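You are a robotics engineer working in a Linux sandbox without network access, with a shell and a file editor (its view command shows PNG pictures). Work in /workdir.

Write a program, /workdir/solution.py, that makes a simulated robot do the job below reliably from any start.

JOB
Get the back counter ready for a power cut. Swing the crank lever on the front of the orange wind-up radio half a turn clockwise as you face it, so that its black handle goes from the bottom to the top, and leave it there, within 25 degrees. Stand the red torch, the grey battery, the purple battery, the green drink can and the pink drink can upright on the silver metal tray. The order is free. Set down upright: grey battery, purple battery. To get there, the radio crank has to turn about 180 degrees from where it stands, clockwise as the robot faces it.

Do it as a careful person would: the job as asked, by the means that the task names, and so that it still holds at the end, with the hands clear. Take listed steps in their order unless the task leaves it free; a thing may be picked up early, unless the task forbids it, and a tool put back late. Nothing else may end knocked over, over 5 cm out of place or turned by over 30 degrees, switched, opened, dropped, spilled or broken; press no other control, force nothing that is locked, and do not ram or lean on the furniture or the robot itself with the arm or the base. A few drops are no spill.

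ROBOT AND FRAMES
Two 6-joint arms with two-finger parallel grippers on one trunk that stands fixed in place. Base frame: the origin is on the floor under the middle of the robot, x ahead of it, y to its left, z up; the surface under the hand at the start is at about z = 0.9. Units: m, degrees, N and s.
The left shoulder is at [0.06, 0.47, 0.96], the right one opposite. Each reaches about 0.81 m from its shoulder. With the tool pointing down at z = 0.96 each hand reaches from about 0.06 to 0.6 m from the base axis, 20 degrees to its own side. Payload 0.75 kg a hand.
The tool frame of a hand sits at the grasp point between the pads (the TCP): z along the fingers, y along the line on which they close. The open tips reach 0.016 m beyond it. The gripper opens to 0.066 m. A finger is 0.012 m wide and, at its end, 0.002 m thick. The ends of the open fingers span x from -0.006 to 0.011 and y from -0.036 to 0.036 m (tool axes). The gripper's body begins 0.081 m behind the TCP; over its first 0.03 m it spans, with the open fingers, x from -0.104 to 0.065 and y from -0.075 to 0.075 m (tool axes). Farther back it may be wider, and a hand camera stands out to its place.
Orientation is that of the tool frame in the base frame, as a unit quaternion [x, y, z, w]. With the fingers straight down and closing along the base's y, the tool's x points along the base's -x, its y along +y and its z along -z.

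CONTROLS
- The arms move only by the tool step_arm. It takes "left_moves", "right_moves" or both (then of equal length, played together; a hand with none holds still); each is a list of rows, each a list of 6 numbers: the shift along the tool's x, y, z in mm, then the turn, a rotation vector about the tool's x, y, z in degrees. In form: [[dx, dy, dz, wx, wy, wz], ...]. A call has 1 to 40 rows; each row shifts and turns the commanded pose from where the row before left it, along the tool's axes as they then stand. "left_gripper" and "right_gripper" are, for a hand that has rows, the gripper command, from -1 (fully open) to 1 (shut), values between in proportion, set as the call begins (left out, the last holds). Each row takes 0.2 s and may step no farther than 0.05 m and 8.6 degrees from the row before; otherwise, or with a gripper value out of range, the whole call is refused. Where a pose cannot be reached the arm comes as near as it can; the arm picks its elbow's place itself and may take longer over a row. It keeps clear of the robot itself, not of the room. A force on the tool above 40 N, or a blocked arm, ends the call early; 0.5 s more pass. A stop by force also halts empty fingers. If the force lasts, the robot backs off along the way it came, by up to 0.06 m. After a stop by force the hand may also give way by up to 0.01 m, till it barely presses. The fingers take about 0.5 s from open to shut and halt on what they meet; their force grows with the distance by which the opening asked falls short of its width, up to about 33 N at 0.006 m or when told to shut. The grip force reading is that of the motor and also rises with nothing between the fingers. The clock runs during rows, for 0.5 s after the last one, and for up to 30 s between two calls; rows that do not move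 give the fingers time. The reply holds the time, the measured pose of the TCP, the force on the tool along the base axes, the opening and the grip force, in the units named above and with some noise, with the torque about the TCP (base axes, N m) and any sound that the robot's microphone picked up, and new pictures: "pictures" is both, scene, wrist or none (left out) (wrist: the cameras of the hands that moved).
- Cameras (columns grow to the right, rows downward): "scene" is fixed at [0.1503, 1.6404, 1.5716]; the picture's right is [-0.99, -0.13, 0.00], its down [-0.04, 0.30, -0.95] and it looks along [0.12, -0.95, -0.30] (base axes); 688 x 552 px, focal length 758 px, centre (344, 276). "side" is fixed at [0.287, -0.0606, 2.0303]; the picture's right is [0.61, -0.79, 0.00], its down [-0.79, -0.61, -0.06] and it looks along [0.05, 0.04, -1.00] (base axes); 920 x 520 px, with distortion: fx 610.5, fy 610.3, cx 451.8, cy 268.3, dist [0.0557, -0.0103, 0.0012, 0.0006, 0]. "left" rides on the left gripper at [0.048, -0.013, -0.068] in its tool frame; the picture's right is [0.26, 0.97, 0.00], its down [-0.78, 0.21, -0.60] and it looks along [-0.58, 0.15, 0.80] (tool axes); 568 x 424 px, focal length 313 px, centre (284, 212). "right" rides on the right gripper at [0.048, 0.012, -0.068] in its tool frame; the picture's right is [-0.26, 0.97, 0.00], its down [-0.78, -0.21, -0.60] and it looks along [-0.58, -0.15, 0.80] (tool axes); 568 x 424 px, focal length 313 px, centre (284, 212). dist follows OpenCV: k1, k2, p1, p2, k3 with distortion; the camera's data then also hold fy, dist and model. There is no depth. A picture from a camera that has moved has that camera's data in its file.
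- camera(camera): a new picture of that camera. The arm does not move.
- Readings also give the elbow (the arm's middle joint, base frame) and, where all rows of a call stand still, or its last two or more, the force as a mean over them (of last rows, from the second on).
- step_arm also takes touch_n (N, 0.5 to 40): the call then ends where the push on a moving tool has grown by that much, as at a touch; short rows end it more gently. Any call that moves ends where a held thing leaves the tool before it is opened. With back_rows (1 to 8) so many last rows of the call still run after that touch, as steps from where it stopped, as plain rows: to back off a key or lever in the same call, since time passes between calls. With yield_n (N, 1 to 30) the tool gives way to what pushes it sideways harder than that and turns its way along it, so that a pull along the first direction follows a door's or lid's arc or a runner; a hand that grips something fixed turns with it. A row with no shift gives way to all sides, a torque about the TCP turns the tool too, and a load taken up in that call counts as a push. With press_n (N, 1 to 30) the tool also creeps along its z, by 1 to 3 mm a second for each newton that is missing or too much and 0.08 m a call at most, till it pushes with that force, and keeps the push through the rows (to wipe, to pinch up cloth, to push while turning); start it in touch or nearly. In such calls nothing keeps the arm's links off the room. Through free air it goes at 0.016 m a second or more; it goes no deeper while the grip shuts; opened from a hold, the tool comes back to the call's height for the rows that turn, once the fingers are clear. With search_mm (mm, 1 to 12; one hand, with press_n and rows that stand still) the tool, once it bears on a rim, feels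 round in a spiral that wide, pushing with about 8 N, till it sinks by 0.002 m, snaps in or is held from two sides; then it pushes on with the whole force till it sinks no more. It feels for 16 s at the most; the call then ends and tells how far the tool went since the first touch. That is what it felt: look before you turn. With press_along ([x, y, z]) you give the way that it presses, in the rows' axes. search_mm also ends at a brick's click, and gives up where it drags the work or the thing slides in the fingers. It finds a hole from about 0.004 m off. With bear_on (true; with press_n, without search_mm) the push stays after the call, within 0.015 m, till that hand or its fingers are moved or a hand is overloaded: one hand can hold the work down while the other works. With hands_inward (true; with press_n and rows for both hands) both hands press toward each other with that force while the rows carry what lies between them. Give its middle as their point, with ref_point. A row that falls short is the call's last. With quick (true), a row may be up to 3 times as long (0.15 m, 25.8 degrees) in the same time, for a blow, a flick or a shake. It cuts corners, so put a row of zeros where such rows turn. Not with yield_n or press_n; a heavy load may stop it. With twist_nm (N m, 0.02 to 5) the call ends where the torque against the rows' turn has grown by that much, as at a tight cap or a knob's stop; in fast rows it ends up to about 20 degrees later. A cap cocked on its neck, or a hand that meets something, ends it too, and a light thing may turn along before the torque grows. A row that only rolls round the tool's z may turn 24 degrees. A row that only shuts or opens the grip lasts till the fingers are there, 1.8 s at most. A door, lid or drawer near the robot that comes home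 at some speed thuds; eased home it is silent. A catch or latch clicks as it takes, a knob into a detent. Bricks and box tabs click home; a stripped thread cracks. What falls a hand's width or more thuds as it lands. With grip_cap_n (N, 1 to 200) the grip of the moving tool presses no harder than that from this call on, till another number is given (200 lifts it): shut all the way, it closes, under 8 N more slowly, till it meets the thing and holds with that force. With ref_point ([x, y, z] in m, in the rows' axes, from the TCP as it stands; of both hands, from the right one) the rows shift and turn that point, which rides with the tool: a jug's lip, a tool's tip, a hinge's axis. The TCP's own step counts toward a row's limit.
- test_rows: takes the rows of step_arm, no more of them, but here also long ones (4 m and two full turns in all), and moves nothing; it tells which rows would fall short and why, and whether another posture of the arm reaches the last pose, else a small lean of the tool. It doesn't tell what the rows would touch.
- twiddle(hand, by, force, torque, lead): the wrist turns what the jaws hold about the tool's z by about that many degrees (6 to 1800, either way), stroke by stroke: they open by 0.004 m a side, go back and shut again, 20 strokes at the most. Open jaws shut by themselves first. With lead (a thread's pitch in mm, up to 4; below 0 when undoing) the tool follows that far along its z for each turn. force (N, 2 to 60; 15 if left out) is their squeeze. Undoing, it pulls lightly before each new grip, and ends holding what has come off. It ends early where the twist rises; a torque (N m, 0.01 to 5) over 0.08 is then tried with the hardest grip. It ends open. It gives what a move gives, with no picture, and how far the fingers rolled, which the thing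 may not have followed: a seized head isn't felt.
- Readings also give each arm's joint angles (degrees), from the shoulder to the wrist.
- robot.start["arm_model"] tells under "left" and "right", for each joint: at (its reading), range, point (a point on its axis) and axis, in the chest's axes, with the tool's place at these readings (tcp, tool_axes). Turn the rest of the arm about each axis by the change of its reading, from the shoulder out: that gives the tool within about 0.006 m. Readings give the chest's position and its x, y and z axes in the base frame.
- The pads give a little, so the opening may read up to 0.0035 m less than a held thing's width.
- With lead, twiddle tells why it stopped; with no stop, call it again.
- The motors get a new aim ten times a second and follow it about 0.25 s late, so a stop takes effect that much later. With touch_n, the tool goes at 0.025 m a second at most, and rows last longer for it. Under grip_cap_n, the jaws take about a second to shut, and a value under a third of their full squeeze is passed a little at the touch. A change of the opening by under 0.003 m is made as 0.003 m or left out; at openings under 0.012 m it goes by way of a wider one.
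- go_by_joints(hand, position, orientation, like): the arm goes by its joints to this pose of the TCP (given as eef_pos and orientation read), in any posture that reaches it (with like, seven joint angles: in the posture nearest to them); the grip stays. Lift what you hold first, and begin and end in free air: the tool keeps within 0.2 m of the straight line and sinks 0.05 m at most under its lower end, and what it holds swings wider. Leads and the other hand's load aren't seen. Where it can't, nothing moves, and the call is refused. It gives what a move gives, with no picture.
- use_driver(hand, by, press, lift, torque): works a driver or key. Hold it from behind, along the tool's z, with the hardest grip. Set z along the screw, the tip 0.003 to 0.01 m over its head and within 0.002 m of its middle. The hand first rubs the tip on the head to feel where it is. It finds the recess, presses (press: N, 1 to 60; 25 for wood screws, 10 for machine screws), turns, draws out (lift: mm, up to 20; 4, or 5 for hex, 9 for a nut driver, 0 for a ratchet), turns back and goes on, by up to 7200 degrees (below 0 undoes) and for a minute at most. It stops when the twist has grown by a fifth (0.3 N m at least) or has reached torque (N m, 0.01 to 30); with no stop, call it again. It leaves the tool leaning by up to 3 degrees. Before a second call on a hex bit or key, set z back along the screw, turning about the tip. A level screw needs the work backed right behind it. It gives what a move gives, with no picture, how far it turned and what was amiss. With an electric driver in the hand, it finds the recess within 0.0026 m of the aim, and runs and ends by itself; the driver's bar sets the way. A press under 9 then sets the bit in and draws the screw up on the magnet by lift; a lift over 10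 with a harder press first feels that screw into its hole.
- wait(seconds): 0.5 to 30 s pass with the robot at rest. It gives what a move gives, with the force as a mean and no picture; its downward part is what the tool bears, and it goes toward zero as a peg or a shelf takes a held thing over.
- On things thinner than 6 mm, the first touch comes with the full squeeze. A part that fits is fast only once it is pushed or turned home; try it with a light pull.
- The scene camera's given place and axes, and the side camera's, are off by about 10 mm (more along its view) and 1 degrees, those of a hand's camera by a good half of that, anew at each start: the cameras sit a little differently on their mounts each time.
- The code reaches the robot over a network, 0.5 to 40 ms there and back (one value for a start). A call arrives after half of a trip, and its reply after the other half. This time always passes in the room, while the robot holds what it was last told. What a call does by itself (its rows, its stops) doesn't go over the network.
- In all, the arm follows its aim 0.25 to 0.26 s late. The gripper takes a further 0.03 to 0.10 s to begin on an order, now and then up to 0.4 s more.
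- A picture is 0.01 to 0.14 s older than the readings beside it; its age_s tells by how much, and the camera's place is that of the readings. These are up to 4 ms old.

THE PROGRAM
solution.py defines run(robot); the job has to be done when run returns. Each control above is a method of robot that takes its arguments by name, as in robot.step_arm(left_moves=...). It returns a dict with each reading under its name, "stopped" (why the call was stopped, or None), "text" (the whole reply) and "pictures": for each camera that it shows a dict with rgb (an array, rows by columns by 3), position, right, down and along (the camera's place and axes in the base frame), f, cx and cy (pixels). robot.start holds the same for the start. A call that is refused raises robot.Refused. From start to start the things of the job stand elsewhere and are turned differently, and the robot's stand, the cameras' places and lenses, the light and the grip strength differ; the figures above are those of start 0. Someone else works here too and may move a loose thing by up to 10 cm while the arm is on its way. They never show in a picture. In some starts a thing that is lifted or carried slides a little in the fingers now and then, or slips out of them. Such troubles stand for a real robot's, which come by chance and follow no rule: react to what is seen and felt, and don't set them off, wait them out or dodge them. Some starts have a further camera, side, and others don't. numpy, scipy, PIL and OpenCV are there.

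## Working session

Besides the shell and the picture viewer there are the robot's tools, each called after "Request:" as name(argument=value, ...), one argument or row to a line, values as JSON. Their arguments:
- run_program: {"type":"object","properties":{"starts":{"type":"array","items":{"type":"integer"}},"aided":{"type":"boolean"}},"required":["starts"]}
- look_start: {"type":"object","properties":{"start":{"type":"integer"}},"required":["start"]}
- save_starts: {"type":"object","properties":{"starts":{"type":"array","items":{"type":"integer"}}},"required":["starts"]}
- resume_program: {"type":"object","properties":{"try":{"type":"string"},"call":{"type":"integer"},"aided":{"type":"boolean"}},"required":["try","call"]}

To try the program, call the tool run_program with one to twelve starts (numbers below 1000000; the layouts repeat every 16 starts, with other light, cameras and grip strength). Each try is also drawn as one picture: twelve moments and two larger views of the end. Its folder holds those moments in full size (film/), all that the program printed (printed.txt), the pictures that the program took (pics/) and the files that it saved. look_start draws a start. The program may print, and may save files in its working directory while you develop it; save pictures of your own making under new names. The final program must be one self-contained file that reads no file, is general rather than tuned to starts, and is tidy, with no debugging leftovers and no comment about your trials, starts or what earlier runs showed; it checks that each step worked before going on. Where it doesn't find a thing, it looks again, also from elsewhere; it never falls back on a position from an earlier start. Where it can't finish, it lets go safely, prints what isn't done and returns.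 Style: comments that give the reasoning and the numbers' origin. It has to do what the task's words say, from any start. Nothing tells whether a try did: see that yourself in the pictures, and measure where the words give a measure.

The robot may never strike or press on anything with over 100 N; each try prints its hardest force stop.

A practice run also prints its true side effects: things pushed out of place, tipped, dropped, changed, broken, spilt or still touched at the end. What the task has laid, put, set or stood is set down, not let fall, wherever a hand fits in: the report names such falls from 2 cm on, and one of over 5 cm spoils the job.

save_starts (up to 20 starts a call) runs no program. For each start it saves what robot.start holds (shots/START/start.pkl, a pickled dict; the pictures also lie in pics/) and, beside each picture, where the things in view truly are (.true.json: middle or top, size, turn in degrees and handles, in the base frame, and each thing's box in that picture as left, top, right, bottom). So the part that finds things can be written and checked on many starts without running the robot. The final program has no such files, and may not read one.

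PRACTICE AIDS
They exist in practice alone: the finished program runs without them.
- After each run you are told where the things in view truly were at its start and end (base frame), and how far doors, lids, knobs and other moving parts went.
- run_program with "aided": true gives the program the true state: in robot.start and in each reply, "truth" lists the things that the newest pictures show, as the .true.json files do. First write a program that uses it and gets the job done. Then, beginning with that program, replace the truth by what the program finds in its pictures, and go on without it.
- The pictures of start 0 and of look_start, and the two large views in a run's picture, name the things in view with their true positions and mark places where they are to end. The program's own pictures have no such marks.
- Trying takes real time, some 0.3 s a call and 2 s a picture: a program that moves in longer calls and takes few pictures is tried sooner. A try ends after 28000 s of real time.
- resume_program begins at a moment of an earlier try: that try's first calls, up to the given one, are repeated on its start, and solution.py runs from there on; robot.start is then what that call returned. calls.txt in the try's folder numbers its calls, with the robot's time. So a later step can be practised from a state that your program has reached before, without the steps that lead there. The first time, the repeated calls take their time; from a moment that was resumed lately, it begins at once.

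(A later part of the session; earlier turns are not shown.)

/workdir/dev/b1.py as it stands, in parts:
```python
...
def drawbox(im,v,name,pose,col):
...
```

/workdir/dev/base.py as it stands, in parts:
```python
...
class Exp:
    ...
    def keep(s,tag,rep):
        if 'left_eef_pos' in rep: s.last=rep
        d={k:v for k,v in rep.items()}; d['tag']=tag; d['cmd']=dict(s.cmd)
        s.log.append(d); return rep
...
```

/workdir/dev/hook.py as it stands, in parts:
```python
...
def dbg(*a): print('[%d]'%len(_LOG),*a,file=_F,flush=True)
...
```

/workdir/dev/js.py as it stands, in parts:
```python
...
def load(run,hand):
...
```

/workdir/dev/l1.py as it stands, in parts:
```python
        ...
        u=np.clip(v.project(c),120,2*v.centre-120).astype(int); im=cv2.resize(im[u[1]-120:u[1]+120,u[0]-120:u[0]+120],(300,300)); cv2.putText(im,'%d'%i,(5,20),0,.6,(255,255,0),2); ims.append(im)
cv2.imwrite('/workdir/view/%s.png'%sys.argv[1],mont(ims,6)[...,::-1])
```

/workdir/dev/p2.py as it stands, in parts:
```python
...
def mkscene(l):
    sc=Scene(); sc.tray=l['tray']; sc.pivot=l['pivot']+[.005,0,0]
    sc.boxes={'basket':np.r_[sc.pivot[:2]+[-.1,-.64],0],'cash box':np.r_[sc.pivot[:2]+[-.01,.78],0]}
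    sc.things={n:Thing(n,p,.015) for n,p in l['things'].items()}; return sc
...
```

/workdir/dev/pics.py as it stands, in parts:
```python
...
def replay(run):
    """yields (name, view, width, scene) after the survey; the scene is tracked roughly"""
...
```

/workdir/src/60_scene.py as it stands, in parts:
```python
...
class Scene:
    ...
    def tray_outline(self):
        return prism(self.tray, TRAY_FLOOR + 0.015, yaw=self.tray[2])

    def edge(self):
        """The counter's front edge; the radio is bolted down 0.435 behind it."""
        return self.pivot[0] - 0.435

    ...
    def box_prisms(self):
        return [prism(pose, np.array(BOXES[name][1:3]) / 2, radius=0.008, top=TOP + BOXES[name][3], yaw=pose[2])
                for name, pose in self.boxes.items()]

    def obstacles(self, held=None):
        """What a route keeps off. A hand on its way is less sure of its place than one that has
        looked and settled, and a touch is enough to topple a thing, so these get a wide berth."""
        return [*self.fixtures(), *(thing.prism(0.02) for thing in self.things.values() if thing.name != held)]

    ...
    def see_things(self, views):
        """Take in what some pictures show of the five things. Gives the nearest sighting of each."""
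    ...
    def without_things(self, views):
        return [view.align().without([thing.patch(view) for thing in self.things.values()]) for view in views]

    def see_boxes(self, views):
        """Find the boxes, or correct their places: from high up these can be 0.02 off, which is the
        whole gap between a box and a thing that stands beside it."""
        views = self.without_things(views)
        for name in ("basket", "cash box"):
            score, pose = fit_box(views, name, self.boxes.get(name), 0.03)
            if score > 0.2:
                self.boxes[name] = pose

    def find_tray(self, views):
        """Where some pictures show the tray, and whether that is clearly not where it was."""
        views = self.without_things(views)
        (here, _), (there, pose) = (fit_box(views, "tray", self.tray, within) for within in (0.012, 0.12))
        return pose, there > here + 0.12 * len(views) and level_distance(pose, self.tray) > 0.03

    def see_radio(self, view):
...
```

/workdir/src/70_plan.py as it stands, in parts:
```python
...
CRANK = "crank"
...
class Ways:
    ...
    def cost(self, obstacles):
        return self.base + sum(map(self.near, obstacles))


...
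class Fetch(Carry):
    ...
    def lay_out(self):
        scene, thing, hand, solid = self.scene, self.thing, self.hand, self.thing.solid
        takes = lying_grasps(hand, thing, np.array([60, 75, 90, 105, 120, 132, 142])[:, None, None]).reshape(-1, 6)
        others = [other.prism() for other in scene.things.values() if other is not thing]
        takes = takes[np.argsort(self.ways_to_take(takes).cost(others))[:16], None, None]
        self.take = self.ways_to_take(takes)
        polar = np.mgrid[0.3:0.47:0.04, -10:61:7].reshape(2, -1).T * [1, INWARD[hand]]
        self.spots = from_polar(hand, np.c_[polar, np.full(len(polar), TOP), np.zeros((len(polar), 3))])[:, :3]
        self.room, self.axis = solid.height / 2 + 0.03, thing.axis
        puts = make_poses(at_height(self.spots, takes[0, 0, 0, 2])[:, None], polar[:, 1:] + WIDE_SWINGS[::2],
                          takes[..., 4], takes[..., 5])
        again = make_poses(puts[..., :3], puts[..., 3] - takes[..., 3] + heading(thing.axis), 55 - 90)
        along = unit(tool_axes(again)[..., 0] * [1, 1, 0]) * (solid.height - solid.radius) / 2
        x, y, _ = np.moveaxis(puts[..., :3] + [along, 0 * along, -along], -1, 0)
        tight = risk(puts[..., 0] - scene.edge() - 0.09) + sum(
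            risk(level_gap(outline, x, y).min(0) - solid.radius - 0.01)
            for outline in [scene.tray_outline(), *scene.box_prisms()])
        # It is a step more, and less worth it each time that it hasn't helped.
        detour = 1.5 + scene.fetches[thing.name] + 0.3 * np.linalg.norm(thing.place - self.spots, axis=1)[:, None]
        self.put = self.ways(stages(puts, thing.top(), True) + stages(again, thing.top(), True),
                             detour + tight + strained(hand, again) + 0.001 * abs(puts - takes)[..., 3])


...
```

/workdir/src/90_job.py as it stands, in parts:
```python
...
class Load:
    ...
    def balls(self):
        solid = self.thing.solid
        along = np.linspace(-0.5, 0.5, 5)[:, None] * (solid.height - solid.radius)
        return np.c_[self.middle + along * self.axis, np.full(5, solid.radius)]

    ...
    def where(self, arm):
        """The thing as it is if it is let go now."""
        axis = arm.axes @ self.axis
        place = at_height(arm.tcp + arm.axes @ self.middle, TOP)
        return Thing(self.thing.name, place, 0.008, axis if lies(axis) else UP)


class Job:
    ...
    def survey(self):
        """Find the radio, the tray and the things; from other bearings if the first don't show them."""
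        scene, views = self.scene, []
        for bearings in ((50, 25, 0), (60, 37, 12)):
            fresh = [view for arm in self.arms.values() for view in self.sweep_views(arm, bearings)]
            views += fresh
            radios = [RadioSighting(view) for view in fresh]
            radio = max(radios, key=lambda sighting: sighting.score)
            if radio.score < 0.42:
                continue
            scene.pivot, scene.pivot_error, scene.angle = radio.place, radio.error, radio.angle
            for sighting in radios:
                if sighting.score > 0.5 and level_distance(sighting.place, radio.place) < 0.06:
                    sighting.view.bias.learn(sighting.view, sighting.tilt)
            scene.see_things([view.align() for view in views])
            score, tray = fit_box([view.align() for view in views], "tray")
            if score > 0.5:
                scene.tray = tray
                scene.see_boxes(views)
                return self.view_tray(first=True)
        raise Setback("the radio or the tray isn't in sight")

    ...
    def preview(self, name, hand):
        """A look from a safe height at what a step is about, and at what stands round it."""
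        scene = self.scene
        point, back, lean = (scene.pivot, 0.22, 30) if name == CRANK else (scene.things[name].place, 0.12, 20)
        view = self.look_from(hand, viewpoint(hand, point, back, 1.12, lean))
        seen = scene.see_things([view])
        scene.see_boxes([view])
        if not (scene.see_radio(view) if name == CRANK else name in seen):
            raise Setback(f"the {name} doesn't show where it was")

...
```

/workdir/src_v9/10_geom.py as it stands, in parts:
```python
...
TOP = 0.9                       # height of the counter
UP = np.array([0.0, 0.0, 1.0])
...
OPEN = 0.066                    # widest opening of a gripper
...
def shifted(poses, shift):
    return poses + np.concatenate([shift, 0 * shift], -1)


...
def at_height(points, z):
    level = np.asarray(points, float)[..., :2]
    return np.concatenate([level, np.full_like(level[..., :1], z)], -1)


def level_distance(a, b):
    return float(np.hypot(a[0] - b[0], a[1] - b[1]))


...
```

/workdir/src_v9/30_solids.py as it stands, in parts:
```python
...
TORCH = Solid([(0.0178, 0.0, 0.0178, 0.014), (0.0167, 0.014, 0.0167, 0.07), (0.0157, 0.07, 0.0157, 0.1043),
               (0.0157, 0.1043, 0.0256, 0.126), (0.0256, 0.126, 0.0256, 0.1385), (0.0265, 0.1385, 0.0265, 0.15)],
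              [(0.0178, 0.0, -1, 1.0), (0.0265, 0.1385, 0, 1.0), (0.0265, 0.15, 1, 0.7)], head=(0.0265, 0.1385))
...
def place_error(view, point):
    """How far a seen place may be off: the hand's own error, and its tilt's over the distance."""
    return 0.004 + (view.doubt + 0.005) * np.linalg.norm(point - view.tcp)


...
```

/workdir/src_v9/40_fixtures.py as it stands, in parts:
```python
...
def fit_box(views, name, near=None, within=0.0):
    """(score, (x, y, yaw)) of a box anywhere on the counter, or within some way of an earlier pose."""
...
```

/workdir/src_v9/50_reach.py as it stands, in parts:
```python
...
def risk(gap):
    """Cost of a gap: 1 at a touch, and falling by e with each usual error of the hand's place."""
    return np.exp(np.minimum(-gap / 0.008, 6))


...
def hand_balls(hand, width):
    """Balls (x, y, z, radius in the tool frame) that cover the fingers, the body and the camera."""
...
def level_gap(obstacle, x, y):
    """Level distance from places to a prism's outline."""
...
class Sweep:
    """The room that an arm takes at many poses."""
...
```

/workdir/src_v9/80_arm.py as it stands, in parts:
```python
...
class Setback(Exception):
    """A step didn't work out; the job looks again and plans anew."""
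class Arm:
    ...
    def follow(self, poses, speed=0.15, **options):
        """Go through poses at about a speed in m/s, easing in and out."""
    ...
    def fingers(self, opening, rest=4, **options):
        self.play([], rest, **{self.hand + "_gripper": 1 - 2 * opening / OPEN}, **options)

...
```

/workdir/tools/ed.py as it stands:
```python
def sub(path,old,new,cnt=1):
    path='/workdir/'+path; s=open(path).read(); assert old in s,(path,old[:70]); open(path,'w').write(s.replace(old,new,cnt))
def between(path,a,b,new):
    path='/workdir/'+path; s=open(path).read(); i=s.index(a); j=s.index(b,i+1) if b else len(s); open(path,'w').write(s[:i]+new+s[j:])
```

```bash
cd /workdir && export OMP_NUM_THREADS=1 OPENBLAS_NUM_THREADS=1 && PYTHONPATH=tools python - <<'EOF'
from ed import *
P='src/60_scene.py'
between(P,'    def see_boxes(self, views):','    def find_tray(','''    def see_boxes(self, view):
        """Correct the boxes' places by a close picture. From high up these can be 0.02 off, which is
        all the room that a finger has between a box and a thing beside it."""
        for name, known in self.boxes.items():
            score, pose = fit_box(self.without_things([view]), name, known, 0.025)
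            if score > 0.25:
                self.boxes[name] = pose

''')
P='src/90_job.py'
sub(P,'''                scene.see_boxes(views)
''','''                for name in ("basket", "cash box"):
                    score, pose = fit_box(views, name)
                    if score > 0.2:
                        scene.boxes[name] = pose
''')
sub(P,"scene.see_boxes([view])","scene.see_boxes(view)")
sub('dev/p2.py',"[-.1,-.64]","[-.115,-.64]")
EOF
cd dev; rm plans.pkl; time timeout 500 python s1.py 0 1 && (timeout 450 python s1.py 0 100 > a.txt & timeout 450 python s1.py 100 200 > b.txt; wait; cat a.txt b.txt | grep " F\|^ok\| C. [2-9]")
```

```text
1 [('red torch', 'right', np.float64(0.1)), ('grey battery', 'right', np.float64(0.26)), ('green can', 'left', np.float64(0.16)), ('purple battery', 'right', np.float64(0.2)), ('pink can', 'left', np.float64(0.34))]
2 [('red torch', 'right', np.float64(0.12)), ('grey battery', 'right', np.float64(0.25)), ('purple battery', 'right', np.float64(0.21)), ('pink can', 'left', np.float64(0.25)), ('green can', 'left', np.float64(0.4))]
3 [('purple battery', 'right', np.float64(0.14)), ('red torch', 'right', np.float64(0.09)), ('grey battery', 'right', np.float64(0.23)), ('pink can', 'left', np.float64(0.16)), ('green can', 'left', np.float64(0.35))]
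5 [('green can', 'left', np.float64(0.18)), ('pink can', 'left', np.float64(0.21)), ('purple battery', 'right', np.float64(0.16)), ('red torch', 'right', np.float64(0.2)), ('grey battery', 'right', np.float64(0.22))]
6 [('green can', 'left', np.float64(0.13)), ('pink can', 'left', np.float64(0.11)), ('purple battery', 'right', np.float64(0.18)), ('red torch', 'right', np.float64(0.19)), ('grey battery', 'right', np.float64(0.26))]
7 [('pink can', 'left', np.float64(0.18)), ('green can', 'left', np.float64(0.12)), ('purple battery', 'right', np.float64(0.27)), ('red torch', 'left', np.float64(0.24)), ('grey battery', 'right', np.float64(0.5))]
8 [('pink can', 'left', np.float64(0.11)), ('green can', 'left', np.float64(0.13)), ('purple battery', 'right', np.float64(0.22)), ('grey battery', 'right', np.float64(0.34)), ('red torch', 'right', np.float64(0.24))]
9 [('green can', 'left', np.float64(0.18)), ('pink can', 'left', np.float64(0.12)), ('grey battery', 'right', np.float64(0.38)), ('red torch', 'right', np.float64(0.27)), ('purple battery', 'right', np.float64(0.27))]
10 [('red torch', 'right', np.float64(0.16)), ('purple battery', 'right', np.float64(0.57)), ('green can', 'left', np.float64(0.38)), ('grey battery', 'right', np.float64(0.24)), ('pink can', 'left', np.float64(0.68))]
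11 [('pink can', 'left', np.float64(0.32)), ('green can', 'left', np.float64(0.12)), ('red torch', 'right', np.float64(0.3)), ('purple battery', 'right', np.float64(0.2)), ('grey battery', 'right', np.float64(0.26))]
12 [('purple battery', 'right', np.float64(0.37)), ('red torch', 'right', np.float64(0.34)), ('grey battery', 'right', np.float64(0.4)), ('pink can', 'left', np.float64(0.19)), ('green can', 'left', np.float64(0.28))]
13 [('red torch', 'right', np.float64(0.35)), ('purple battery', 'right', np.float64(0.41)), ('grey battery', 'right', np.float64(0.29)), ('pink can', 'left', np.float64(0.12)), ('green can', 'left', np.float64(0.18))]
14 [('pink can', 'left', np.float64(0.13)), ('green can', 'left', np.float64(0.12)), ('red torch', 'right', np.float64(0.25)), ('purple battery', 'right', np.float64(0.18)), ('grey battery', 'right', np.float64(0.46))]
15 [('red torch', 'right', np.float64(0.1)), ('grey battery', 'right', np.float64(0.17)), ('purple battery', 'right', np.float64(0.19)), ('green can', 'left', np.float64(0.26)), ('pink can', 'left', np.float64(0.32))]
16 [('red torch', 'right', np.float64(0.09)), ('purple battery', 'right', np.float64(0.18)), ('pink can', 'left', np.float64(0.19)), ('grey battery', 'right', np.float64(0.27)), ('green can', 'left', np.float64(0.27))]
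20 [('red torch', 'right', np.float64(0.23)), ('grey battery', 'right', np.float64(0.27)), ('purple battery', 'right', np.float64(0.25)), ('green can', 'left', np.float64(0.38)), ('pink can', 'left', np.float64(0.19))]
  0 L1  purple battery [ 0.603 -0.171]    6: Fr 3.7 L120 >[ 0.457 -0.335] -59 g60 Cr 0.4 L45  1s
ok 1.0 fetches [0 1] last>1 0.0 last>2 0.0
  0 L1  purple battery [ 0.603 -0.171]    6: Fr 3.7 L120 >[ 0.457 -0.335] -59 g60 Cr 0.4 L45  1s
  1 L2  purple battery [ 0.602 -0.414]  -18: . Fr 2.0 L142 >[ 0.479 -0.479] -63 g117 Cr 0.5 L45  2s
  3 L5  grey battery   [ 0.47 -0.24]   85: Fr 2.1 L105 >[ 0.48 -0.5 ] 87 g85 Cr 0.5 L45  1s
  7 L9  purple battery [ 0.564 -0.211]  -37: Cr 3.6 L62  0s
 12 L14 purple battery [ 0.526 -0.125]  -19: Fr 3.8 L142 >[ 0.375 -0.137] -29 g84 Cr 0.4 L45  1s
 13 L15 pink can       [0.535 0.192]  -52: Fl 1.7 L142 >[0.459 0.344] -78 g144 Cl 0.4 L55  1s
 15 L20 purple battery [0.404 0.035]  165: . Cl 2.6 L45  1s
 18 L3  red torch      [0.428 0.113]   30: . Cl 2.1 L62  1s
 19 L5  purple battery [ 0.669 -0.378]  -27: . . Fr 1.9 L142 >[ 0.395 -0.448] -26 g88 Cr 1.0 L55  2s
 22 L8  grey battery   [ 0.548 -0.245]   72: . Fr 2.1 L120 >[ 0.413 -0.238] -28 g75 Cr 0.9 L55  1s
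 23 L9  red torch      [ 0.568 -0.17 ]   41: Fr 3.5 L120 >[ 0.382 -0.267] 123 g67 Cr 0.3 L55  1s
 25 L11 red torch      [ 0.55  -0.362]    0: . . Fr 1.8 L120 >[ 0.463 -0.346] -42 g118 Cr 0.7 L55  2s
 31 L20 purple battery [ 0.521 -0.092]   24: . Fr 2.6 L132 >[ 0.383 -0.197] -21 g101 Cr 0.5 L45  2s
 34 L3  purple battery [ 0.591 -0.186]  -46: . . . Fr 2.8 L132 >[ 0.428 -0.263] -49 g106 Cr 1.0 L45  5s
 43 L13 grey battery   [ 0.601 -0.288]   16: Fr 2.0 L132 >[ 0.448 -0.222] -58 g133 . . Cr 0.5 L45  3s
 44 L14 purple battery [ 0.415 -0.051]   93: Fr 3.1 L142 >[ 0.386 -0.144] 144 g83 Cr 0.4 L45  1s
 49 L2  grey battery   [ 0.472 -0.633] -124: . . Fr 3.0 L132 >[ 0.445 -0.488] -123 g126 Cr 0.4 L45  3s
 50 L3  pink can       [0.652 0.012]  -60: Fl 27.6 L142 FAIL 1s
 51 L5  grey battery   [ 0.496 -0.249]   80: Fr 2.4 L90 >[ 0.48 -0.5 ] 87 g85 Cr 0.5 L45  1s
 54 L8  grey battery   [ 0.527 -0.333] -120: . Fr 3.8 L105 >[ 0.421 -0.235] -110 g59 Cr 1.6 L55  1s
 55 L9  purple battery [ 0.616 -0.258]  -47: Fr 2.8 L132 >[ 0.437 -0.289] -46 g110 Cr 0.5 L45  1s
 56 L10 purple battery [ 0.542 -0.104]    6: . . Fr 4.3 L105 >[ 0.378 -0.269] -30 g69 . Cr 0.4 L45  3s
 58 L12 grey battery   [ 0.318 -0.278]  -43: Fr 1.9 L142 >[ 0.414 -0.176] -51 g149 . . Cr 0.7 L45  2s
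 63 L20 purple battery [ 0.543 -0.199]   -3: . Fr 1.9 L142 >[ 0.383 -0.197] -21 g101 Cr 0.5 L45  2s
 70 L8  grey battery   [ 0.501 -0.272]  -99: . Fr 2.0 L90 >[ 0.456 -0.214] -118 g37 Cr 0.8 L55  1s
 76 L14 red torch      [0.456 0.019]   -5: Fl 2.4 L132 >[0.513 0.384] 79 g63 . . Cl 0.8 L45  2s
 77 L15 grey battery   [ 0.596 -0.283]   33: . Fr 2.0 L132 >[ 0.479 -0.44 ] 64 g164 . Cr 0.6 L45  3s
 82 L3  grey battery   [ 0.405 -0.021]  129: . Fr 4.4 L120 >[ 0.372 -0.326] 96 g64 Cr 0.5 L45  2s
 86 L8  red torch      [ 0.443 -0.084]   63: Fr 5.9 L105 >[ 0.42 -0.25] -20 g69 Cr 0.5 L55  1s
 88 L10 green can      [0.422 0.081] -107: Cr 2.4 L45  1s
 91 L13 pink can       [0.558 0.308]  -32: Fl 2.7 L132 >[0.514 0.554] -91 g98 Cl 0.2 L55  1s
 92 L14 red torch      [ 0.496 -0.08 ]   27: . Fr 2.9 L120 >[ 0.392 -0.2  ] -21 g102 Cr 0.7 L55  2s
 95 L20 purple battery [ 0.537 -0.205]  -31: . Fr 1.9 L142 >[ 0.383 -0.197] -21 g101 Cr 0.5 L45  2s
 96 L1  pink can       [ 0.529 -0.058]  -96: Fl 6.7 L142 >[0.443 0.296] -100 g128 Cl 0.5 L62  1s
ok 0.99 fetches [71 29] last>1 0.21 last>2 0.05
100 L6  grey battery   [ 0.454 -0.125]   -9: Cr 2.6 L62  0s
103 L9  grey battery   [ 0.497 -0.191]   81: . Fr 2.4 L105 >[ 0.407 -0.31 ] 85 g100 Cr 0.6 L55  2s
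111 L20 purple battery [ 0.521 -0.089]   61: . Fr 2.4 L120 >[ 0.393 -0.204] 129 g96 Cr 0.5 L45  2s
112 L1  red torch      [ 0.52  -0.221]   28: . . Fr 2.1 L105 >[ 0.442 -0.445] 64 g123 Cr 0.3 L55  4s
114 L3  purple battery [ 0.527 -0.067]   51: . . Fr 3.6 L132 >[ 0.377 -0.272] -7 g112 Cr 0.6 L45  4s
116 L6  grey battery   [ 0.34  -0.146]  113: Cr 3.7 L55  0s
117 L7  pink can       [0.624 0.385]   57: Fl 2.1 L120 >[0.441 0.438] 103 g63 . . . . Cl 0.4 L45  6s
118 L8  red torch      [ 0.441 -0.115]   78: Fr 2.9 L142 >[ 0.42 -0.25] -28 g61 Cr 0.4 L55  1s
120 L10 purple battery [ 0.537 -0.329]   21: . . Fr 2.1 L90 >[ 0.378 -0.27 ] -28 g70 . Cr 0.6 L45  4s
123 L13 red torch      [ 0.57  -0.076]   19: . . . Fr 1.8 L142 >[ 0.468 -0.249] -58 g94 Cr 1.8 L62  5s
126 L16 purple battery [ 0.578 -0.229]  -21: . Fr 2.1 L120 >[ 0.413 -0.238] -28 g62 . Cr 0.5 L45  3s
127 L20 purple battery [ 0.52  -0.128]   75: . Fr 1.9 L142 >[ 0.424 -0.179] 129 g73 Cr 0.6 L45  2s
129 L2  purple battery [ 0.477 -0.225]   84: . Fr 2.2 L120 >[ 0.436 -0.536] 80 g101 Cr 0.5 L45  2s
135 L9  grey battery   [ 0.397 -0.011]  101: . Fr 2.9 L132 >[ 0.389 -0.268] 122 g101 . Cr 0.5 L55  2s
141 L15 grey battery   [ 0.562 -0.411]   -1: Fr 2.1 L120 >[ 0.437 -0.497] 57 g122 Cr 0.4 L55  2s
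142 L16 red torch      [0.475 0.012]   39: Cl 2.0 L62  1s
143 L20 pink can       [0.511 0.253]   -8: Fl 4.5 L90 >[0.397 0.441] 56 g49 Cl 0.3 L55  1s
144 L1  grey battery   [ 0.493 -0.23 ]   21: Fr 2.4 L120 >[ 0.417 -0.349] -42 g75 Cr 0.4 L45  2s
145 L2  purple battery [ 0.491 -0.223]   97: . Fr 2.7 L120 >[ 0.482 -0.492] 87 g128 Cr 0.7 L55  3s
149 L7  purple battery [ 0.508 -0.06 ]  176: . Cr 2.0 L45  2s
150 L8  purple battery [ 0.471 -0.061]  -25: . . Fr 3.5 L90 >[ 0.412 -0.248] -28 g86 Cr 0.5 L55  3s
156 L14 grey battery   [ 0.608 -0.338]    2: Fr 7.0 L120 >[ 0.381 -0.206] -10 g116 Cr 0.6 L45  1s
158 L16 pink can       [0.514 0.11 ]  -80: Fl 1.8 L120 >[0.52  0.498] -87 g105 . Cl 0.2 L55  2s
161 L2  purple battery [ 0.538 -0.255]   94: . Fr 2.3 L120 >[ 0.482 -0.492] 87 g128 Cr 0.7 L55  2s
162 L3  grey battery   [ 0.45  -0.111]   84: . Fr 3.7 L120 >[ 0.483 -0.275] 115 g112 Cr 0.6 L55  2s
163 L5  purple battery [ 0.629 -0.251]   10: . . Fr 4.1 L132 >[ 0.394 -0.452] 13 g97 Cr 0.7 L55  2s
166 L8  grey battery   [ 0.585 -0.188]  -21: . Fr 3.1 L120 >[ 0.448 -0.215] -45 g44 Cr 0.9 L55  1s
168 L10 purple battery [ 0.548 -0.199]   14: . . Fr 4.3 L132 >[ 0.399 -0.312] -14 g89 Cr 0.6 L55  3s
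175 L20 purple battery [ 0.543 -0.186]   16: . Fr 2.0 L132 >[ 0.383 -0.197] -21 g101 Cr 0.5 L45  2s
177 L2  purple battery [ 0.47  -0.224]   61: . Fr 2.2 L90 >[ 0.439 -0.489] 57 g124 Cr 0.5 L45  2s
179 L5  grey battery   [ 0.475 -0.269]  -21: Cr 3.5 L55  0s
181 L7  red torch      [ 0.498 -0.084]  -41: Cr 2.7 L62  1s
182 L8  grey battery   [ 0.497 -0.164]  115: Cr 2.9 L55  1s
183 L9  purple battery [ 0.615 -0.155]  -35: Fr 9.4 L120 FAIL 0s
185 L11 grey battery   [ 0.529 -0.274]    9: Fr 2.0 L132 >[ 0.436 -0.29 ] -35 g101 Cr 0.5 L45  1s
189 L15 grey battery   [ 0.589 -0.228]   51: Fr 3.7 L142 >[ 0.437 -0.451] 64 g122 Cr 0.4 L55  2s
190 L16 purple battery [ 0.547 -0.1  ]   30: . Fr 3.5 L120 >[ 0.413 -0.238] -28 g62 . Cr 0.6 L45  3s
192 L1  purple battery [ 0.587 -0.13 ]   34: Fr 3.4 L132 >[ 0.478 -0.448] 73 g163 Cr 0.5 L45  1s
195 L5  pink can       [0.555 0.195]   30: . Fl 1.8 L132 >[0.415 0.252] 28 g113 . Cl 0.3 L55  3s
198 L8  purple battery [ 0.423 -0.284]  -64: . . Fr 2.0 L90 >[ 0.455 -0.224] -118 g47 Cr 1.9 L45  2s
ok 0.99 fetches [68 32] last>1 0.31 last>2 0.07
real	0m15.281s
user	0m15.137s
sys	0m0.140s
```

```bash
cd /workdir && export OMP_NUM_THREADS=1 OPENBLAS_NUM_THREADS=1 && python - <<'EOF'
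import json,glob,numpy as np
for k in range(16):
    T={}
    for f in glob.glob('/workdir/shots/%d/pics/*.true.json'%k):
        x=json.load(open(f)); x=x if isinstance(x,list) else x['things']
        for t in x: T[(t['name'],tuple(t['centre']))]=t
    c=[np.array(p) for n,p in T if n=='radio crank']
    if c: print(k,[((np.array(p)-c[0]-[.04,0,0])[:2].round(3).tolist()) for n,p in T if n=='pod key'],[t.get('size') for (n,p),t in T.items() if n=='pod key'][:1], sorted({n for n,p in T}))
EOF
cat > dev/b4.py <<'EOF'
"idle hand's tray checks"
from b1 import *
ims=[]
for run in sys.argv[2:]:
    out=[]
    for n,v,w,scene in replay(run):
        if w>0.06 and v.tcp[2]<1.2 and v.tcp[2]>1.0 or w==.054 and v.tcp[2]>.985: scene.see_things([v])
        if v.tcp[2]>1.24:
            V=scene.without_things([v]); (here,p0),(there,p1)=(fit_box(V,'tray',scene.tray,x) for x in (.012,.12))
            d=level_distance(p1,scene.tray); out.append('%s %.2f %.2f d%.0f'%(n[:5],here,there,1000*d))
            if there>here+.08 and d>.025:
                im=v.rgb.copy(); im[V[0].free==0]//=2; drawbox(im,v,'tray',scene.tray,(0,255,0)); drawbox(im,v,'tray',p1,(255,0,0)); cv2.putText(im,run[-3:]+' '+out[-1],(5,20),0,.6,(255,255,0),2); ims.append(im[...,::-1])
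    print(run,' | '.join(out),flush=True)
ims+=[0*ims[0]]*(-len(ims)%3)
cv2.imwrite('/workdir/view/%s.png'%sys.argv[1],np.vstack([np.hstack(ims[i:i+3]) for i in range(0,len(ims),3)]))
EOF
cd dev; (timeout 560 python b4.py a 034_start146 031_start119 034_start150 034_start153 > a.txt & timeout 560 python b4.py b 034_start152 034_start147 034_start148 034_start149 > b.txt; wait; cat a.txt b.txt)
```

```text
0 [[-0.132, 0.219], [-0.132, 0.276]] [[0.034, 0.138, 0.008]] ['baking tray', 'drink can', 'pod key', 'radio crank', 'torch', 'torch battery', 'wind-up radio power switch']
1 [[-0.131, 0.567], [-0.131, 0.51], [-0.131, 0.453], [-0.132, 0.397]] [[0.034, 0.138, 0.008]] ['baking tray', 'drink can', 'petty cash box', 'petty cash box lid', 'pod key', 'radio crank', 'silver coin', 'torch', 'torch battery']
2 [[-0.161, 0.46], [-0.161, 0.403]] [[0.034, 0.138, 0.008]] ['baking tray', 'drink can', 'pod key', 'radio crank', 'torch', 'torch battery']
3 [[-0.164, 0.29]] [[0.034, 0.138, 0.008]] ['baking tray', 'drink can', 'pod key', 'radio crank', 'torch', 'torch battery', 'wind-up radio power switch']
4 [[-0.098, 0.29], [-0.097, 0.346], [-0.097, 0.403]] [[0.034, 0.138, 0.008]] ['baking tray', 'drink can', 'pod key', 'post tray', 'radio crank', 'torch', 'torch battery', 'wind-up radio power switch']
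5 [[-0.022, 0.46], [-0.022, 0.403], [-0.022, 0.346], [-0.023, 0.29]] [[0.034, 0.138, 0.008]] ['baking tray', 'drink can', 'petty cash box', 'petty cash box lid', 'pod key', 'radio crank', 'torch', 'torch battery', 'wind-up radio power switch']
6 [[-0.162, 0.29], [-0.161, 0.346]] [[0.034, 0.138, 0.008]] ['baking tray', 'drink can', 'pod key', 'radio crank', 'torch', 'torch battery', 'wind-up radio power switch']
7 [] [] ['baking tray', 'drink can', 'radio crank', 'torch', 'torch battery', 'wind-up radio power switch']
8 [[-0.132, 0.184]] [[0.034, 0.138, 0.008]] ['baking tray', 'drink can', 'pod key', 'radio crank', 'torch', 'torch battery']
9 [[-0.085, 0.29]] [[0.034, 0.138, 0.008]] ['baking tray', 'drink can', 'pod key', 'radio crank', 'torch', 'torch battery', 'wind-up radio power switch']
10 [[-0.132, 0.194], [-0.131, 0.25], [-0.131, 0.307]] [[0.034, 0.138, 0.008]] ['baking tray', 'drink can', 'pod key', 'radio crank', 'torch', 'torch battery', 'wind-up radio power switch']
11 [[-0.132, 0.325], [-0.131, 0.381]] [[0.034, 0.138, 0.008]] ['baking tray', 'drink can', 'pod key', 'radio crank', 'torch', 'torch battery', 'wind-up radio power switch']
12 [[-0.088, 0.29]] [[0.034, 0.138, 0.008]] ['baking tray', 'drink can', 'pod key', 'radio crank', 'torch', 'torch battery', 'wind-up radio power switch']
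13 [] [] ['baking tray', 'drink can', 'radio crank', 'torch', 'torch battery', 'wind-up radio power switch']
14 [[-0.003, 0.29]] [[0.034, 0.138, 0.008]] ['baking tray', 'drink can', 'pod key', 'radio crank', 'torch', 'torch battery', 'wind-up radio power switch']
15 [[-0.131, 0.596], [-0.131, 0.539], [-0.131, 0.482], [-0.132, 0.426]] [[0.034, 0.138, 0.008]] ['baking tray', 'drink can', 'petty cash box', 'petty cash box lid', 'pod key', 'radio crank', 'torch', 'torch battery', 'wind-up radio power switch']
034_start146 128_l 0.33 0.43 d23
031_start119 130_r 0.39 0.63 d34
034_start150 130_r 0.50 0.58 d19 | 164_l 0.51 0.53 d4 | 197_l 0.52 0.56 d6 | 228_l 0.52 0.55 d7 | 260_r 0.30 0.38 d14
034_start153 135_l 0.58 0.61 d11 | 168_l 0.41 0.45 d13 | 201_l 0.45 0.49 d10 | 234_r 0.40 0.41 d9 | 267_r 0.36 0.37 d7
034_start152 042_r 0.31 0.55 d43
034_start147 156_l 0.47 0.50 d7 | 189_r 0.36 0.39 d6 | 223_l 0.48 0.50 d5 | 254_l 0.36 0.38 d6 | 287_r 0.19 0.21 d8
034_start148 133_l 0.67 0.67 d5 | 163_l 0.64 0.64 d3 | 196_l 0.64 0.65 d5 | 229_r 0.45 0.47 d7 | 260_r 0.39 0.41 d8
034_start149 131_l 0.69 0.78 d18 | 168_r 0.69 0.71 d8 | 206_l 0.61 0.61 d6 | 237_l 0.60 0.61 d3 | 271_r 0.67 0.69 d5
```

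```bash
cd /workdir && python -c "
import cv2,numpy as np
a,b=cv2.imread('view/a.png'),cv2.imread('view/b.png'); cv2.imwrite('view/a.png',np.hstack([a[:424,:568],b[:424,:568]]))"
```

```text
(no output)
```

View /workdir/view/a.png

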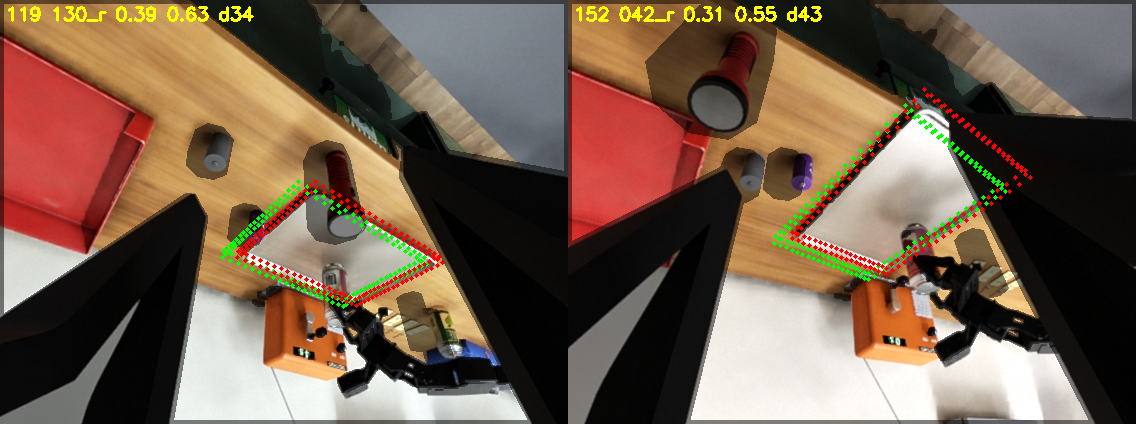

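```bash
cd /workdir && export OMP_NUM_THREADS=1 OPENBLAS_NUM_THREADS=1 && PYTHONPATH=tools python - <<'EOF'
from ed import *
P='src/60_scene.py'
sub(P,'''        return pose, there > here + 0.12 * len(views) and level_distance(pose, self.tray) > 0.03
''','''        error = max(place_error(view, at_height(pose, TOP)) for view in views)
        return pose, there > here + 0.12 * len(views) and level_distance(pose, self.tray) > 2 * error
''')
P='src/70_plan.py'
sub(P,'''        tight = risk(puts[..., 0] - scene.edge() - 0.09) + sum(
            risk(level_gap(outline, x, y).min(0) - solid.radius - 0.01)
            for outline in [scene.tray_outline(), *scene.box_prisms()])
''','''        # It needs room to roll a little without falling off, and key tags lie on the counter's back half.
        tight = risk(puts[..., 0] - scene.edge() - 0.08) + risk(scene.edge() + 0.22 - x.max(0) - solid.radius)
        for outline in [scene.tray_outline(), *scene.box_prisms()]:
            tight += risk(level_gap(outline, x, y).min(0) - solid.radius - 0.01)
''')
sub(P,"np.mgrid[0.3:0.47:0.04, -10:61:7]","np.mgrid[0.3:0.47:0.033, -10:50:7]")
EOF
cd dev; (timeout 450 python s1.py 0 120 > a.txt & timeout 450 python s1.py 120 240 > b.txt; wait; cat a.txt b.txt | grep " F\|^ok" | cut -c1-120); cat ../tools/drops.py; cat ../tools/exp.sh; ls ../exp
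```

```text
  0 L1  purple battery [ 0.603 -0.171]    6: Fr 3.6 L120 >[ 0.435 -0.345] -29 g75 Cr 0.5 L45  1s
  1 L2  purple battery [ 0.602 -0.414]  -18: . Fr 2.0 L142 >[ 0.422 -0.435] -26 g79 Cr 0.6 L45  2s
  3 L5  grey battery   [ 0.47 -0.24]   85: Fr 2.1 L105 >[ 0.39  -0.494] 57 g97 Cr 0.5 L45  1s
 12 L14 purple battery [ 0.526 -0.125]  -19: Fr 3.8 L142 >[ 0.378 -0.133] -29 g79 Cr 0.4 L45  1s
 13 L15 pink can       [0.535 0.192]  -52: Fl 1.7 L142 >[0.439 0.351] -78 g124 Cl 0.4 L55  1s
 19 L5  purple battery [ 0.669 -0.378]  -27: . . Fr 1.9 L142 >[ 0.388 -0.448] -26 g90 Cr 1.0 L55  2s
 22 L8  grey battery   [ 0.548 -0.245]   72: . Fr 2.1 L120 >[ 0.423 -0.231] -28 g68 Cr 0.9 L55  1s
 23 L9  red torch      [ 0.568 -0.17 ]   41: Fr 3.5 L120 >[ 0.37  -0.275] 123 g78 Cr 0.3 L55  1s
 25 L11 red torch      [ 0.55  -0.362]    0: . . Fr 1.8 L120 >[ 0.442 -0.354] -72 g109 Cr 0.7 L45  2s
 31 L20 purple battery [ 0.521 -0.092]   24: . Fr 2.6 L132 >[ 0.392 -0.189] -21 g91 Cr 0.5 L45  2s
 34 L3  purple battery [ 0.591 -0.186]  -46: . . . Fr 2.8 L132 >[ 0.41  -0.274] -49 g112 . Cr 1.2 L55  5s
 43 L13 grey battery   [ 0.601 -0.288]   16: Fr 2.0 L132 >[ 0.421 -0.239] -28 g106 . . Cr 0.6 L45  2s
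 44 L14 purple battery [ 0.415 -0.051]   93: Fr 3.1 L142 >[ 0.402 -0.204] 137 g123 Cr 0.4 L45  1s
 49 L2  grey battery   [ 0.472 -0.633] -124: . . Fr 3.0 L132 >[ 0.431 -0.488] -123 g116 Cr 0.4 L45  3s
 50 L3  pink can       [0.652 0.012]  -60: Fl 27.7 L142 FAIL 1s
 51 L5  grey battery   [ 0.496 -0.249]   80: Fr 2.4 L90 >[ 0.388 -0.536] 80 g52 Cr 0.5 L45  1s
 54 L8  grey battery   [ 0.527 -0.333] -120: . Fr 3.7 L105 >[ 0.431 -0.228] -110 g52 Cr 2.4 L55  2s
 55 L9  purple battery [ 0.616 -0.258]  -47: Fr 2.8 L132 >[ 0.394 -0.255] -39 g94 Cr 0.5 L45  1s
 56 L10 purple battery [ 0.542 -0.104]    6: . . Fr 4.3 L105 >[ 0.365 -0.28 ] 0 g82 . Cr 0.5 L55  4s
 58 L12 grey battery   [ 0.318 -0.278]  -43: Fr 1.9 L142 >[ 0.392 -0.194] -51 g127 . . Cr 0.6 L45  3s
 63 L20 purple battery [ 0.543 -0.199]   -3: . Fr 1.9 L142 >[ 0.392 -0.189] -21 g91 Cr 0.5 L45  2s
 70 L8  grey battery   [ 0.501 -0.272]  -99: . Fr 2.0 L90 >[ 0.432 -0.229] -118 g53 Cr 0.8 L55  1s
 76 L14 red torch      [0.456 0.019]   -5: Fl 2.5 L132 >[0.389 0.524] -80 g124 . . Cl 0.7 L45  2s
 77 L15 grey battery   [ 0.596 -0.283]   33: . Fr 2.0 L132 >[ 0.452 -0.394] 71 g137 . Cr 0.6 L45  3s
 82 L3  grey battery   [ 0.405 -0.021]  129: Fr 4.4 L120 >[ 0.363 -0.337] 96 g58 . Cr 0.5 L45  2s
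 86 L8  red torch      [ 0.443 -0.084]   63: Fr 6.1 L105 >[ 0.402 -0.261] -20 g64 Cr 0.4 L55  1s
 91 L13 pink can       [0.558 0.308]  -32: Fl 2.7 L120 >[0.405 0.354] 25 g38 Cl 0.2 L62  1s
 92 L14 red torch      [ 0.496 -0.08 ]   27: . Fr 2.9 L120 >[ 0.372 -0.209] 99 g78 Cr 0.7 L55  2s
 95 L20 purple battery [ 0.537 -0.205]  -31: . Fr 1.9 L142 >[ 0.392 -0.189] -21 g91 Cr 0.5 L45  2s
 96 L1  pink can       [ 0.529 -0.058]  -96: Fl 6.7 L142 >[0.429 0.245] -107 g114 Cl 0.4 L62  1s
103 L9  grey battery   [ 0.497 -0.191]   81: . Fr 2.4 L105 >[ 0.394 -0.315] 85 g112 . Cr 0.5 L55  3s
111 L20 purple battery [ 0.521 -0.089]   61: . Fr 2.4 L120 >[ 0.403 -0.197] 129 g88 Cr 0.5 L45  2s
112 L1  red torch      [ 0.52  -0.221]   28: . . Fr 2.1 L105 >[ 0.428 -0.446] 64 g113 Cr 0.3 L55  4s
114 L3  purple battery [ 0.527 -0.067]   51: . . Fr 3.6 L132 >[ 0.365 -0.279] -7 g100 Cr 0.6 L45  5s
117 L7  pink can       [0.624 0.385]   57: Fl 2.0 L120 >[0.427 0.439] 103 g64 . . . . Cl 0.4 L45  6s
118 L8  red torch      [ 0.441 -0.115]   78: Fr 2.9 L142 >[ 0.43  -0.244] -28 g54 Cr 0.4 L55  1s
ok 0.9916666666666667 fetches [85 35] last>1 0.225 last>2 0.06666666666666667
120 L10 purple battery [ 0.537 -0.329]   21: . . Fr 2.1 L90 >[ 0.366 -0.277] -28 g81 . Cr 0.6 L45  4s
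123 L13 red torch      [ 0.57  -0.076]   19: . . . Fr 1.8 L142 >[ 0.44 -0.2 ] -51 g108 Cr 1.8 L62  5s
126 L16 purple battery [ 0.578 -0.229]  -21: . Fr 2.1 L120 >[ 0.395 -0.249] -28 g75 . Cr 0.5 L45  3s
127 L20 purple battery [ 0.52  -0.128]   75: . Fr 1.9 L142 >[ 0.403 -0.197] 129 g88 Cr 0.5 L45  2s
129 L2  purple battery [ 0.477 -0.225]   84: . Fr 2.2 L120 >[ 0.455 -0.539] 80 g96 Cr 0.5 L45  2s
135 L9  grey battery   [ 0.397 -0.011]  101: . Fr 2.9 L132 >[ 0.377 -0.275] 122 g112 . Cr 0.5 L45  2s
141 L15 grey battery   [ 0.562 -0.411]   -1: Fr 2.1 L120 >[ 0.423 -0.496] 57 g108 Cr 0.4 L55  2s
143 L20 pink can       [0.511 0.253]   -8: Fl 4.5 L90 >[0.391 0.482] 63 g86 Cl 0.3 L55  1s
144 L1  grey battery   [ 0.493 -0.23 ]   21: Fr 2.4 L120 >[ 0.404 -0.353] -42 g79 Cr 0.4 L45  2s
145 L2  purple battery [ 0.491 -0.223]   97: . Fr 2.7 L120 >[ 0.461 -0.491] 87 g126 Cr 0.8 L55  2s
150 L8  purple battery [ 0.471 -0.061]  -25: . . Fr 3.4 L90 >[ 0.422 -0.242] -28 g79 Cr 0.5 L55  2s
156 L14 grey battery   [ 0.608 -0.338]    2: Fr 7.0 L120 >[ 0.364 -0.219] -10 g99 Cr 0.6 L45  1s
158 L16 pink can       [0.514 0.11 ]  -80: Fl 3.2 L120 >[0.421 0.528] 83 g26 . Cl 0.2 L55  2s
161 L2  purple battery [ 0.538 -0.255]   94: . Fr 2.3 L120 >[ 0.455 -0.539] 80 g96 Cr 0.5 L45  2s
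162 L3  grey battery   [ 0.45  -0.111]   84: . Fr 3.8 L120 >[ 0.37  -0.275] 62 g105 Cr 0.6 L55  2s
163 L5  purple battery [ 0.629 -0.251]   10: . . Fr 4.1 L132 >[ 0.387 -0.452] 13 g96 Cr 0.7 L55  2s
166 L8  grey battery   [ 0.585 -0.188]  -21: . Fr 3.1 L120 >[ 0.423 -0.233] -15 g74 Cr 0.9 L55  2s
168 L10 purple battery [ 0.548 -0.199]   14: . . Fr 4.3 L132 >[ 0.365 -0.279] -7 g84 Cr 0.5 L45  3s
175 L20 purple battery [ 0.543 -0.186]   16: . Fr 2.0 L132 >[ 0.392 -0.189] -21 g91 Cr 0.5 L45  2s
177 L2  purple battery [ 0.47  -0.224]   61: . Fr 2.2 L90 >[ 0.425 -0.488] 57 g110 Cr 0.5 L45  2s
183 L9  purple battery [ 0.615 -0.155]  -35: Fr 9.4 L120 FAIL 0s
185 L11 grey battery   [ 0.529 -0.274]    9: Fr 2.0 L132 >[ 0.447 -0.285] -35 g97 Cr 0.5 L45  1s
189 L15 grey battery   [ 0.589 -0.228]   51: Fr 3.7 L142 >[ 0.45  -0.401] 71 g134 Cr 0.3 L55  2s
190 L16 purple battery [ 0.547 -0.1  ]   30: . Fr 3.5 L120 >[ 0.395 -0.249] -28 g75 . Cr 0.6 L45  3s
192 L1  purple battery [ 0.587 -0.13 ]   34: Fr 3.4 L132 >[ 0.421 -0.45 ] 43 g106 Cr 0.5 L45  1s
195 L5  pink can       [0.555 0.195]   30: . Fl 1.9 L132 >[0.37  0.222] 51 g82 . Cl 0.3 L45  3s
198 L8  purple battery [ 0.423 -0.284]  -64: . . Fr 2.0 L90 >[ 0.431 -0.239] -118 g64 Cr 1.8 L45  2s
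205 L15 purple battery [ 0.502 -0.128]   82: Fr 2.0 L120 >[ 0.45  -0.401] 71 g135 Cr 0.4 L45  1s
214 L8  grey battery   [ 0.558 -0.273]  -13: . Fr 1.9 L142 >[ 0.423 -0.231] -28 g68 Cr 0.9 L55  2s
215 L9  purple battery [ 0.59  -0.081]   17: Fr 5.3 L132 >[ 0.393 -0.257] -19 g103 Cr 0.5 L45  1s
220 L14 purple battery [0.464 0.044]   65: Fr 2.7 L132 >[ 0.372 -0.227] 99 g107 Cr 0.4 L45  1s
221 L15 grey battery   [ 0.577 -0.064]   95: Fr 3.5 L142 >[ 0.453 -0.402] 92 g138 Cr 0.3 L55  2s
222 L16 purple battery [ 0.517 -0.133]   29: Fr 3.6 L132 >[ 0.365 -0.276] -7 g85 . Cr 0.5 L45  3s
229 L7  purple battery [ 0.6   -0.144]  -30: . . Fr 3.1 L132 >[ 0.418 -0.177] -42 g55 Cr 1.4 L55  3s
233 L11 purple battery [ 0.558 -0.124]   76: . Fr 3.5 L142 >[ 0.442 -0.347] 86 g127 Cr 0.5 L45  2s
235 L13 grey battery   [ 0.482 -0.002]   36: Fr 3.6 L132 >[ 0.429 -0.249] 101 g114 . . Cr 0.5 L45  3s
236 L14 grey battery   [ 0.534 -0.06 ]  144: Fr 6.7 L75 >[ 0.389 -0.141] 134 g76 Cr 0.5 L45  1s
238 L16 grey battery   [ 0.453 -0.1  ]  -53: Fr 14.5 L105 FAIL 1s
ok 0.9833333333333333 fetches [84 36] last>1 0.30833333333333335 last>2 0.09166666666666666
import pickle,sys,numpy as np,glob,re
for run in sys.argv[1:]:
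  for d in sorted(glob.glob('/workdir/runs/%s*'%run)):
    L=pickle.load(open(d+'/log.pkl','rb')); tr=open(d+'/trace.txt').read().splitlines()
    for k,l in enumerate(tr):
        m=re.match(r'\[(\d+)\] contact \((.*)\)',l)
        if not m: continue
        i=int(m.group(1)); hand='left' if 'left_moves' in L[i-1][1] else 'right'
        def get(j):
            r=L[j-1][2]; p=r[hand+'_eef_pos']; T=[t for t in r.get('truth') or [] if t['name'] in('torch','torch battery','drink can')]
            return min(T,key=lambda t:np.hypot(t['centre'][0]-p[0],t['centre'][1]-p[1])) if T else None
        a,b=get(i),get(i+1)
        if not a: continue
        j=i
        while 'set_down' in ''.join(x for x in tr if x.startswith('[%d] '%j)): j-=1
        print(d[-11:],i,hand[0],a['name'][-7:],'contact',m.group(2),'drop %.0f'%(1000*(a['centre'][2]-b['centre'][2])),'tilt',a['tilt'],b['tilt'],'z',[round(1000*(L[x-1][2][hand+'_eef_pos'][2]-L[i-1][2][hand+'_eef_pos'][2]),1) for x in range(j,i+2)],'Fz',[round(L[x-1][2][hand+'_ft_force'][2]) for x in range(j,i+1)])
#!/bin/bash
# exp.sh FILE : sources + hook + an experiment that defines _run(robot)
cd /workdir; cat src/[0-9]*.py dev/hook.py exp/$1.py > solution.py; python -m py_compile solution.py && echo built
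c1.py
c2.py
c3.py
crank.py
hand.py
lay.py
tilt.py
tip.py
```

```bash
cd /workdir && cat exp/lay.py; echo ------; cat exp/tip.py; df -h /workdir | tail -1; free -m
```

```text
def _run(robot):
    job=Job(robot); job.survey(); scene=job.scene; rng=np.random.default_rng(int(1000*abs(robot.start['left_eef_pos'][0]*1000))%1000)
    todo=list(LOOKS); laid=0
    while todo:
        step=plan(scene,todo,todo)[1][0]; name=step.name; todo.remove(name)
        try:
            job.preview(name,step.hand); arm=job.choose(step.hand); thing=scene.things[name]
            arm.fingers(grip_for(thing).opening); poses=job.hover(arm,thing,step.take)
            if not poses: continue
            load=job.pick(arm,scene.things[name],*poses)
            goal=step.put.copy()
            if laid%2: goal[:2]=load.grasp[:2]+0.25*(step.put[:2]-load.grasp[:2])
            job.carry(arm,load,goal); laid+=1
            tip=rng.choice([-1,1])
            change=np.array([0,0,-.012,0,0,45*tip]) if rng.random()<.6 else np.array([0,0,-.012,0,32,0])
            arm.follow(arm.pose+change,.06); arm.weight=0; arm.fingers(OPEN); arm.rise(SAFE_HEIGHT)
            scene.things[name]=load.where(arm); scene.things[name].error=.05; dbg('LAID',name,scene.things[name].place,arm.axes@load.axis)
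            place=scene.things[name].place
            for a in ((.12,1.13,20),(.05,1.18,0),(.03,1.09,10)): job.look_from(arm.hand,viewpoint(arm.hand,place,*a))
        except Setback as e:
            for arm in job.arms.values(): job.withdraw(arm)
    for hand in HANDS:
        for radius,bearing in ((.22,55),(.4,45),(.4,20),(.22,20)): job.look_from(hand,from_polar(hand,[radius,INWARD[hand]*bearing,1.18,0,10,0]))
------

_real=_run
def _run(robot):
    seed=int(abs(robot.start['left_eef_pos'][0]*1e4)+abs(robot.start['right_eef_pos'][1]*1e4))
    rng=np.random.default_rng(seed); todo=set(TIP(rng)); dbg('TIP',todo)
    sd=Job.set_down; ops=Job.open_steps
    Job.open_steps=lambda s:[n for n in ops(s) if n!=CRANK]
    def set_down(s,arm,load):
        if load.thing.name not in todo: return sd(s,arm,load)
        todo.remove(load.thing.name); keep=load.where(arm)
        u=rng.random(); change=np.array([0,0,-.014,0,0,45*rng.choice([-1,1])]) if u<.6 or arm.pose[4]<33 else np.array([0,0,-.014,0,-33,0])
        arm.follow(arm.pose+change,.06); keep.place=at_height(arm.tcp+arm.axes@(load.middle-load.axis*load.thing.solid.height/2),TOP)
        arm.weight=0; arm.fingers(OPEN); load.where=lambda arm:keep; dbg('TIPPED',keep.name,keep.place,arm.axes@load.axis)
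        raise Setback('tipped on purpose')
    Job.set_down=set_down
    _real(robot)
TIP=lambda rng:[['grey battery','purple battery'][rng.integers(2)],['red torch','green can','pink can'][rng.integers(3)]]
/dev/vda        252G  4.4G   77G   6% /
               total        used        free      shared  buff/cache   available
Mem:            3984         339        3270          13         605        3644
Swap:              0           0           0
```

```bash
cd /workdir && cat > exp/drop.py <<'EOF'

_real=_run
def _run(robot):
    seed=int(abs(robot.start['left_eef_pos'][0]*1e4)+abs(robot.start['right_eef_pos'][1]*1e4))+SALT
    rng=np.random.default_rng(seed); todo=set(TIP(rng)); dbg('TIP',todo)
    br=Job.bring; ops=Job.open_steps
    Job.open_steps=lambda s:[n for n in ops(s) if n!=CRANK]
    def bring(s,arm,load,put):
        if load.thing.name not in todo: return br(s,arm,load,put)
        todo.remove(load.thing.name)
        for _ in range(30):
            goal=load.grasp+rng.uniform(.1,1)*(put-load.grasp)
            if Sweep(arm.hand,shifted(goal,.02*UP),np.r_[hand_balls(arm.hand,OPEN),load.balls()]).cost(s.scene.obstacles(load.thing.name))<.4: break
        else: goal=put
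        br(s,arm,load,goal); keep=load.where(arm); a=22 if load.thing.solid is TORCH else 35
        u=rng.random(); change=np.array([0,0,-.006,0,0,a*1.3*rng.choice([-1,1])]) if u<.55 or arm.pose[4]<33 else np.array([0,0,-.006,0,-a,0])
        arm.follow(arm.pose+change,.06); keep.place=at_height(arm.tcp+arm.axes@(load.middle-load.axis*load.thing.solid.height/2),TOP)
        arm.weight=0; arm.fingers(OPEN); load.where=lambda arm:keep; dbg('TIPPED',keep.name,keep.place,arm.axes@load.axis)
        raise Setback('dropped by the test')
    Job.bring=bring
    _real(robot)
SALT=0
TIP=lambda rng:[['grey battery','purple battery'][rng.integers(2)],['red torch','red torch','red torch','green can','pink can'][rng.integers(5)]]
EOF
bash tools/exp.sh drop
```

```text
built
```

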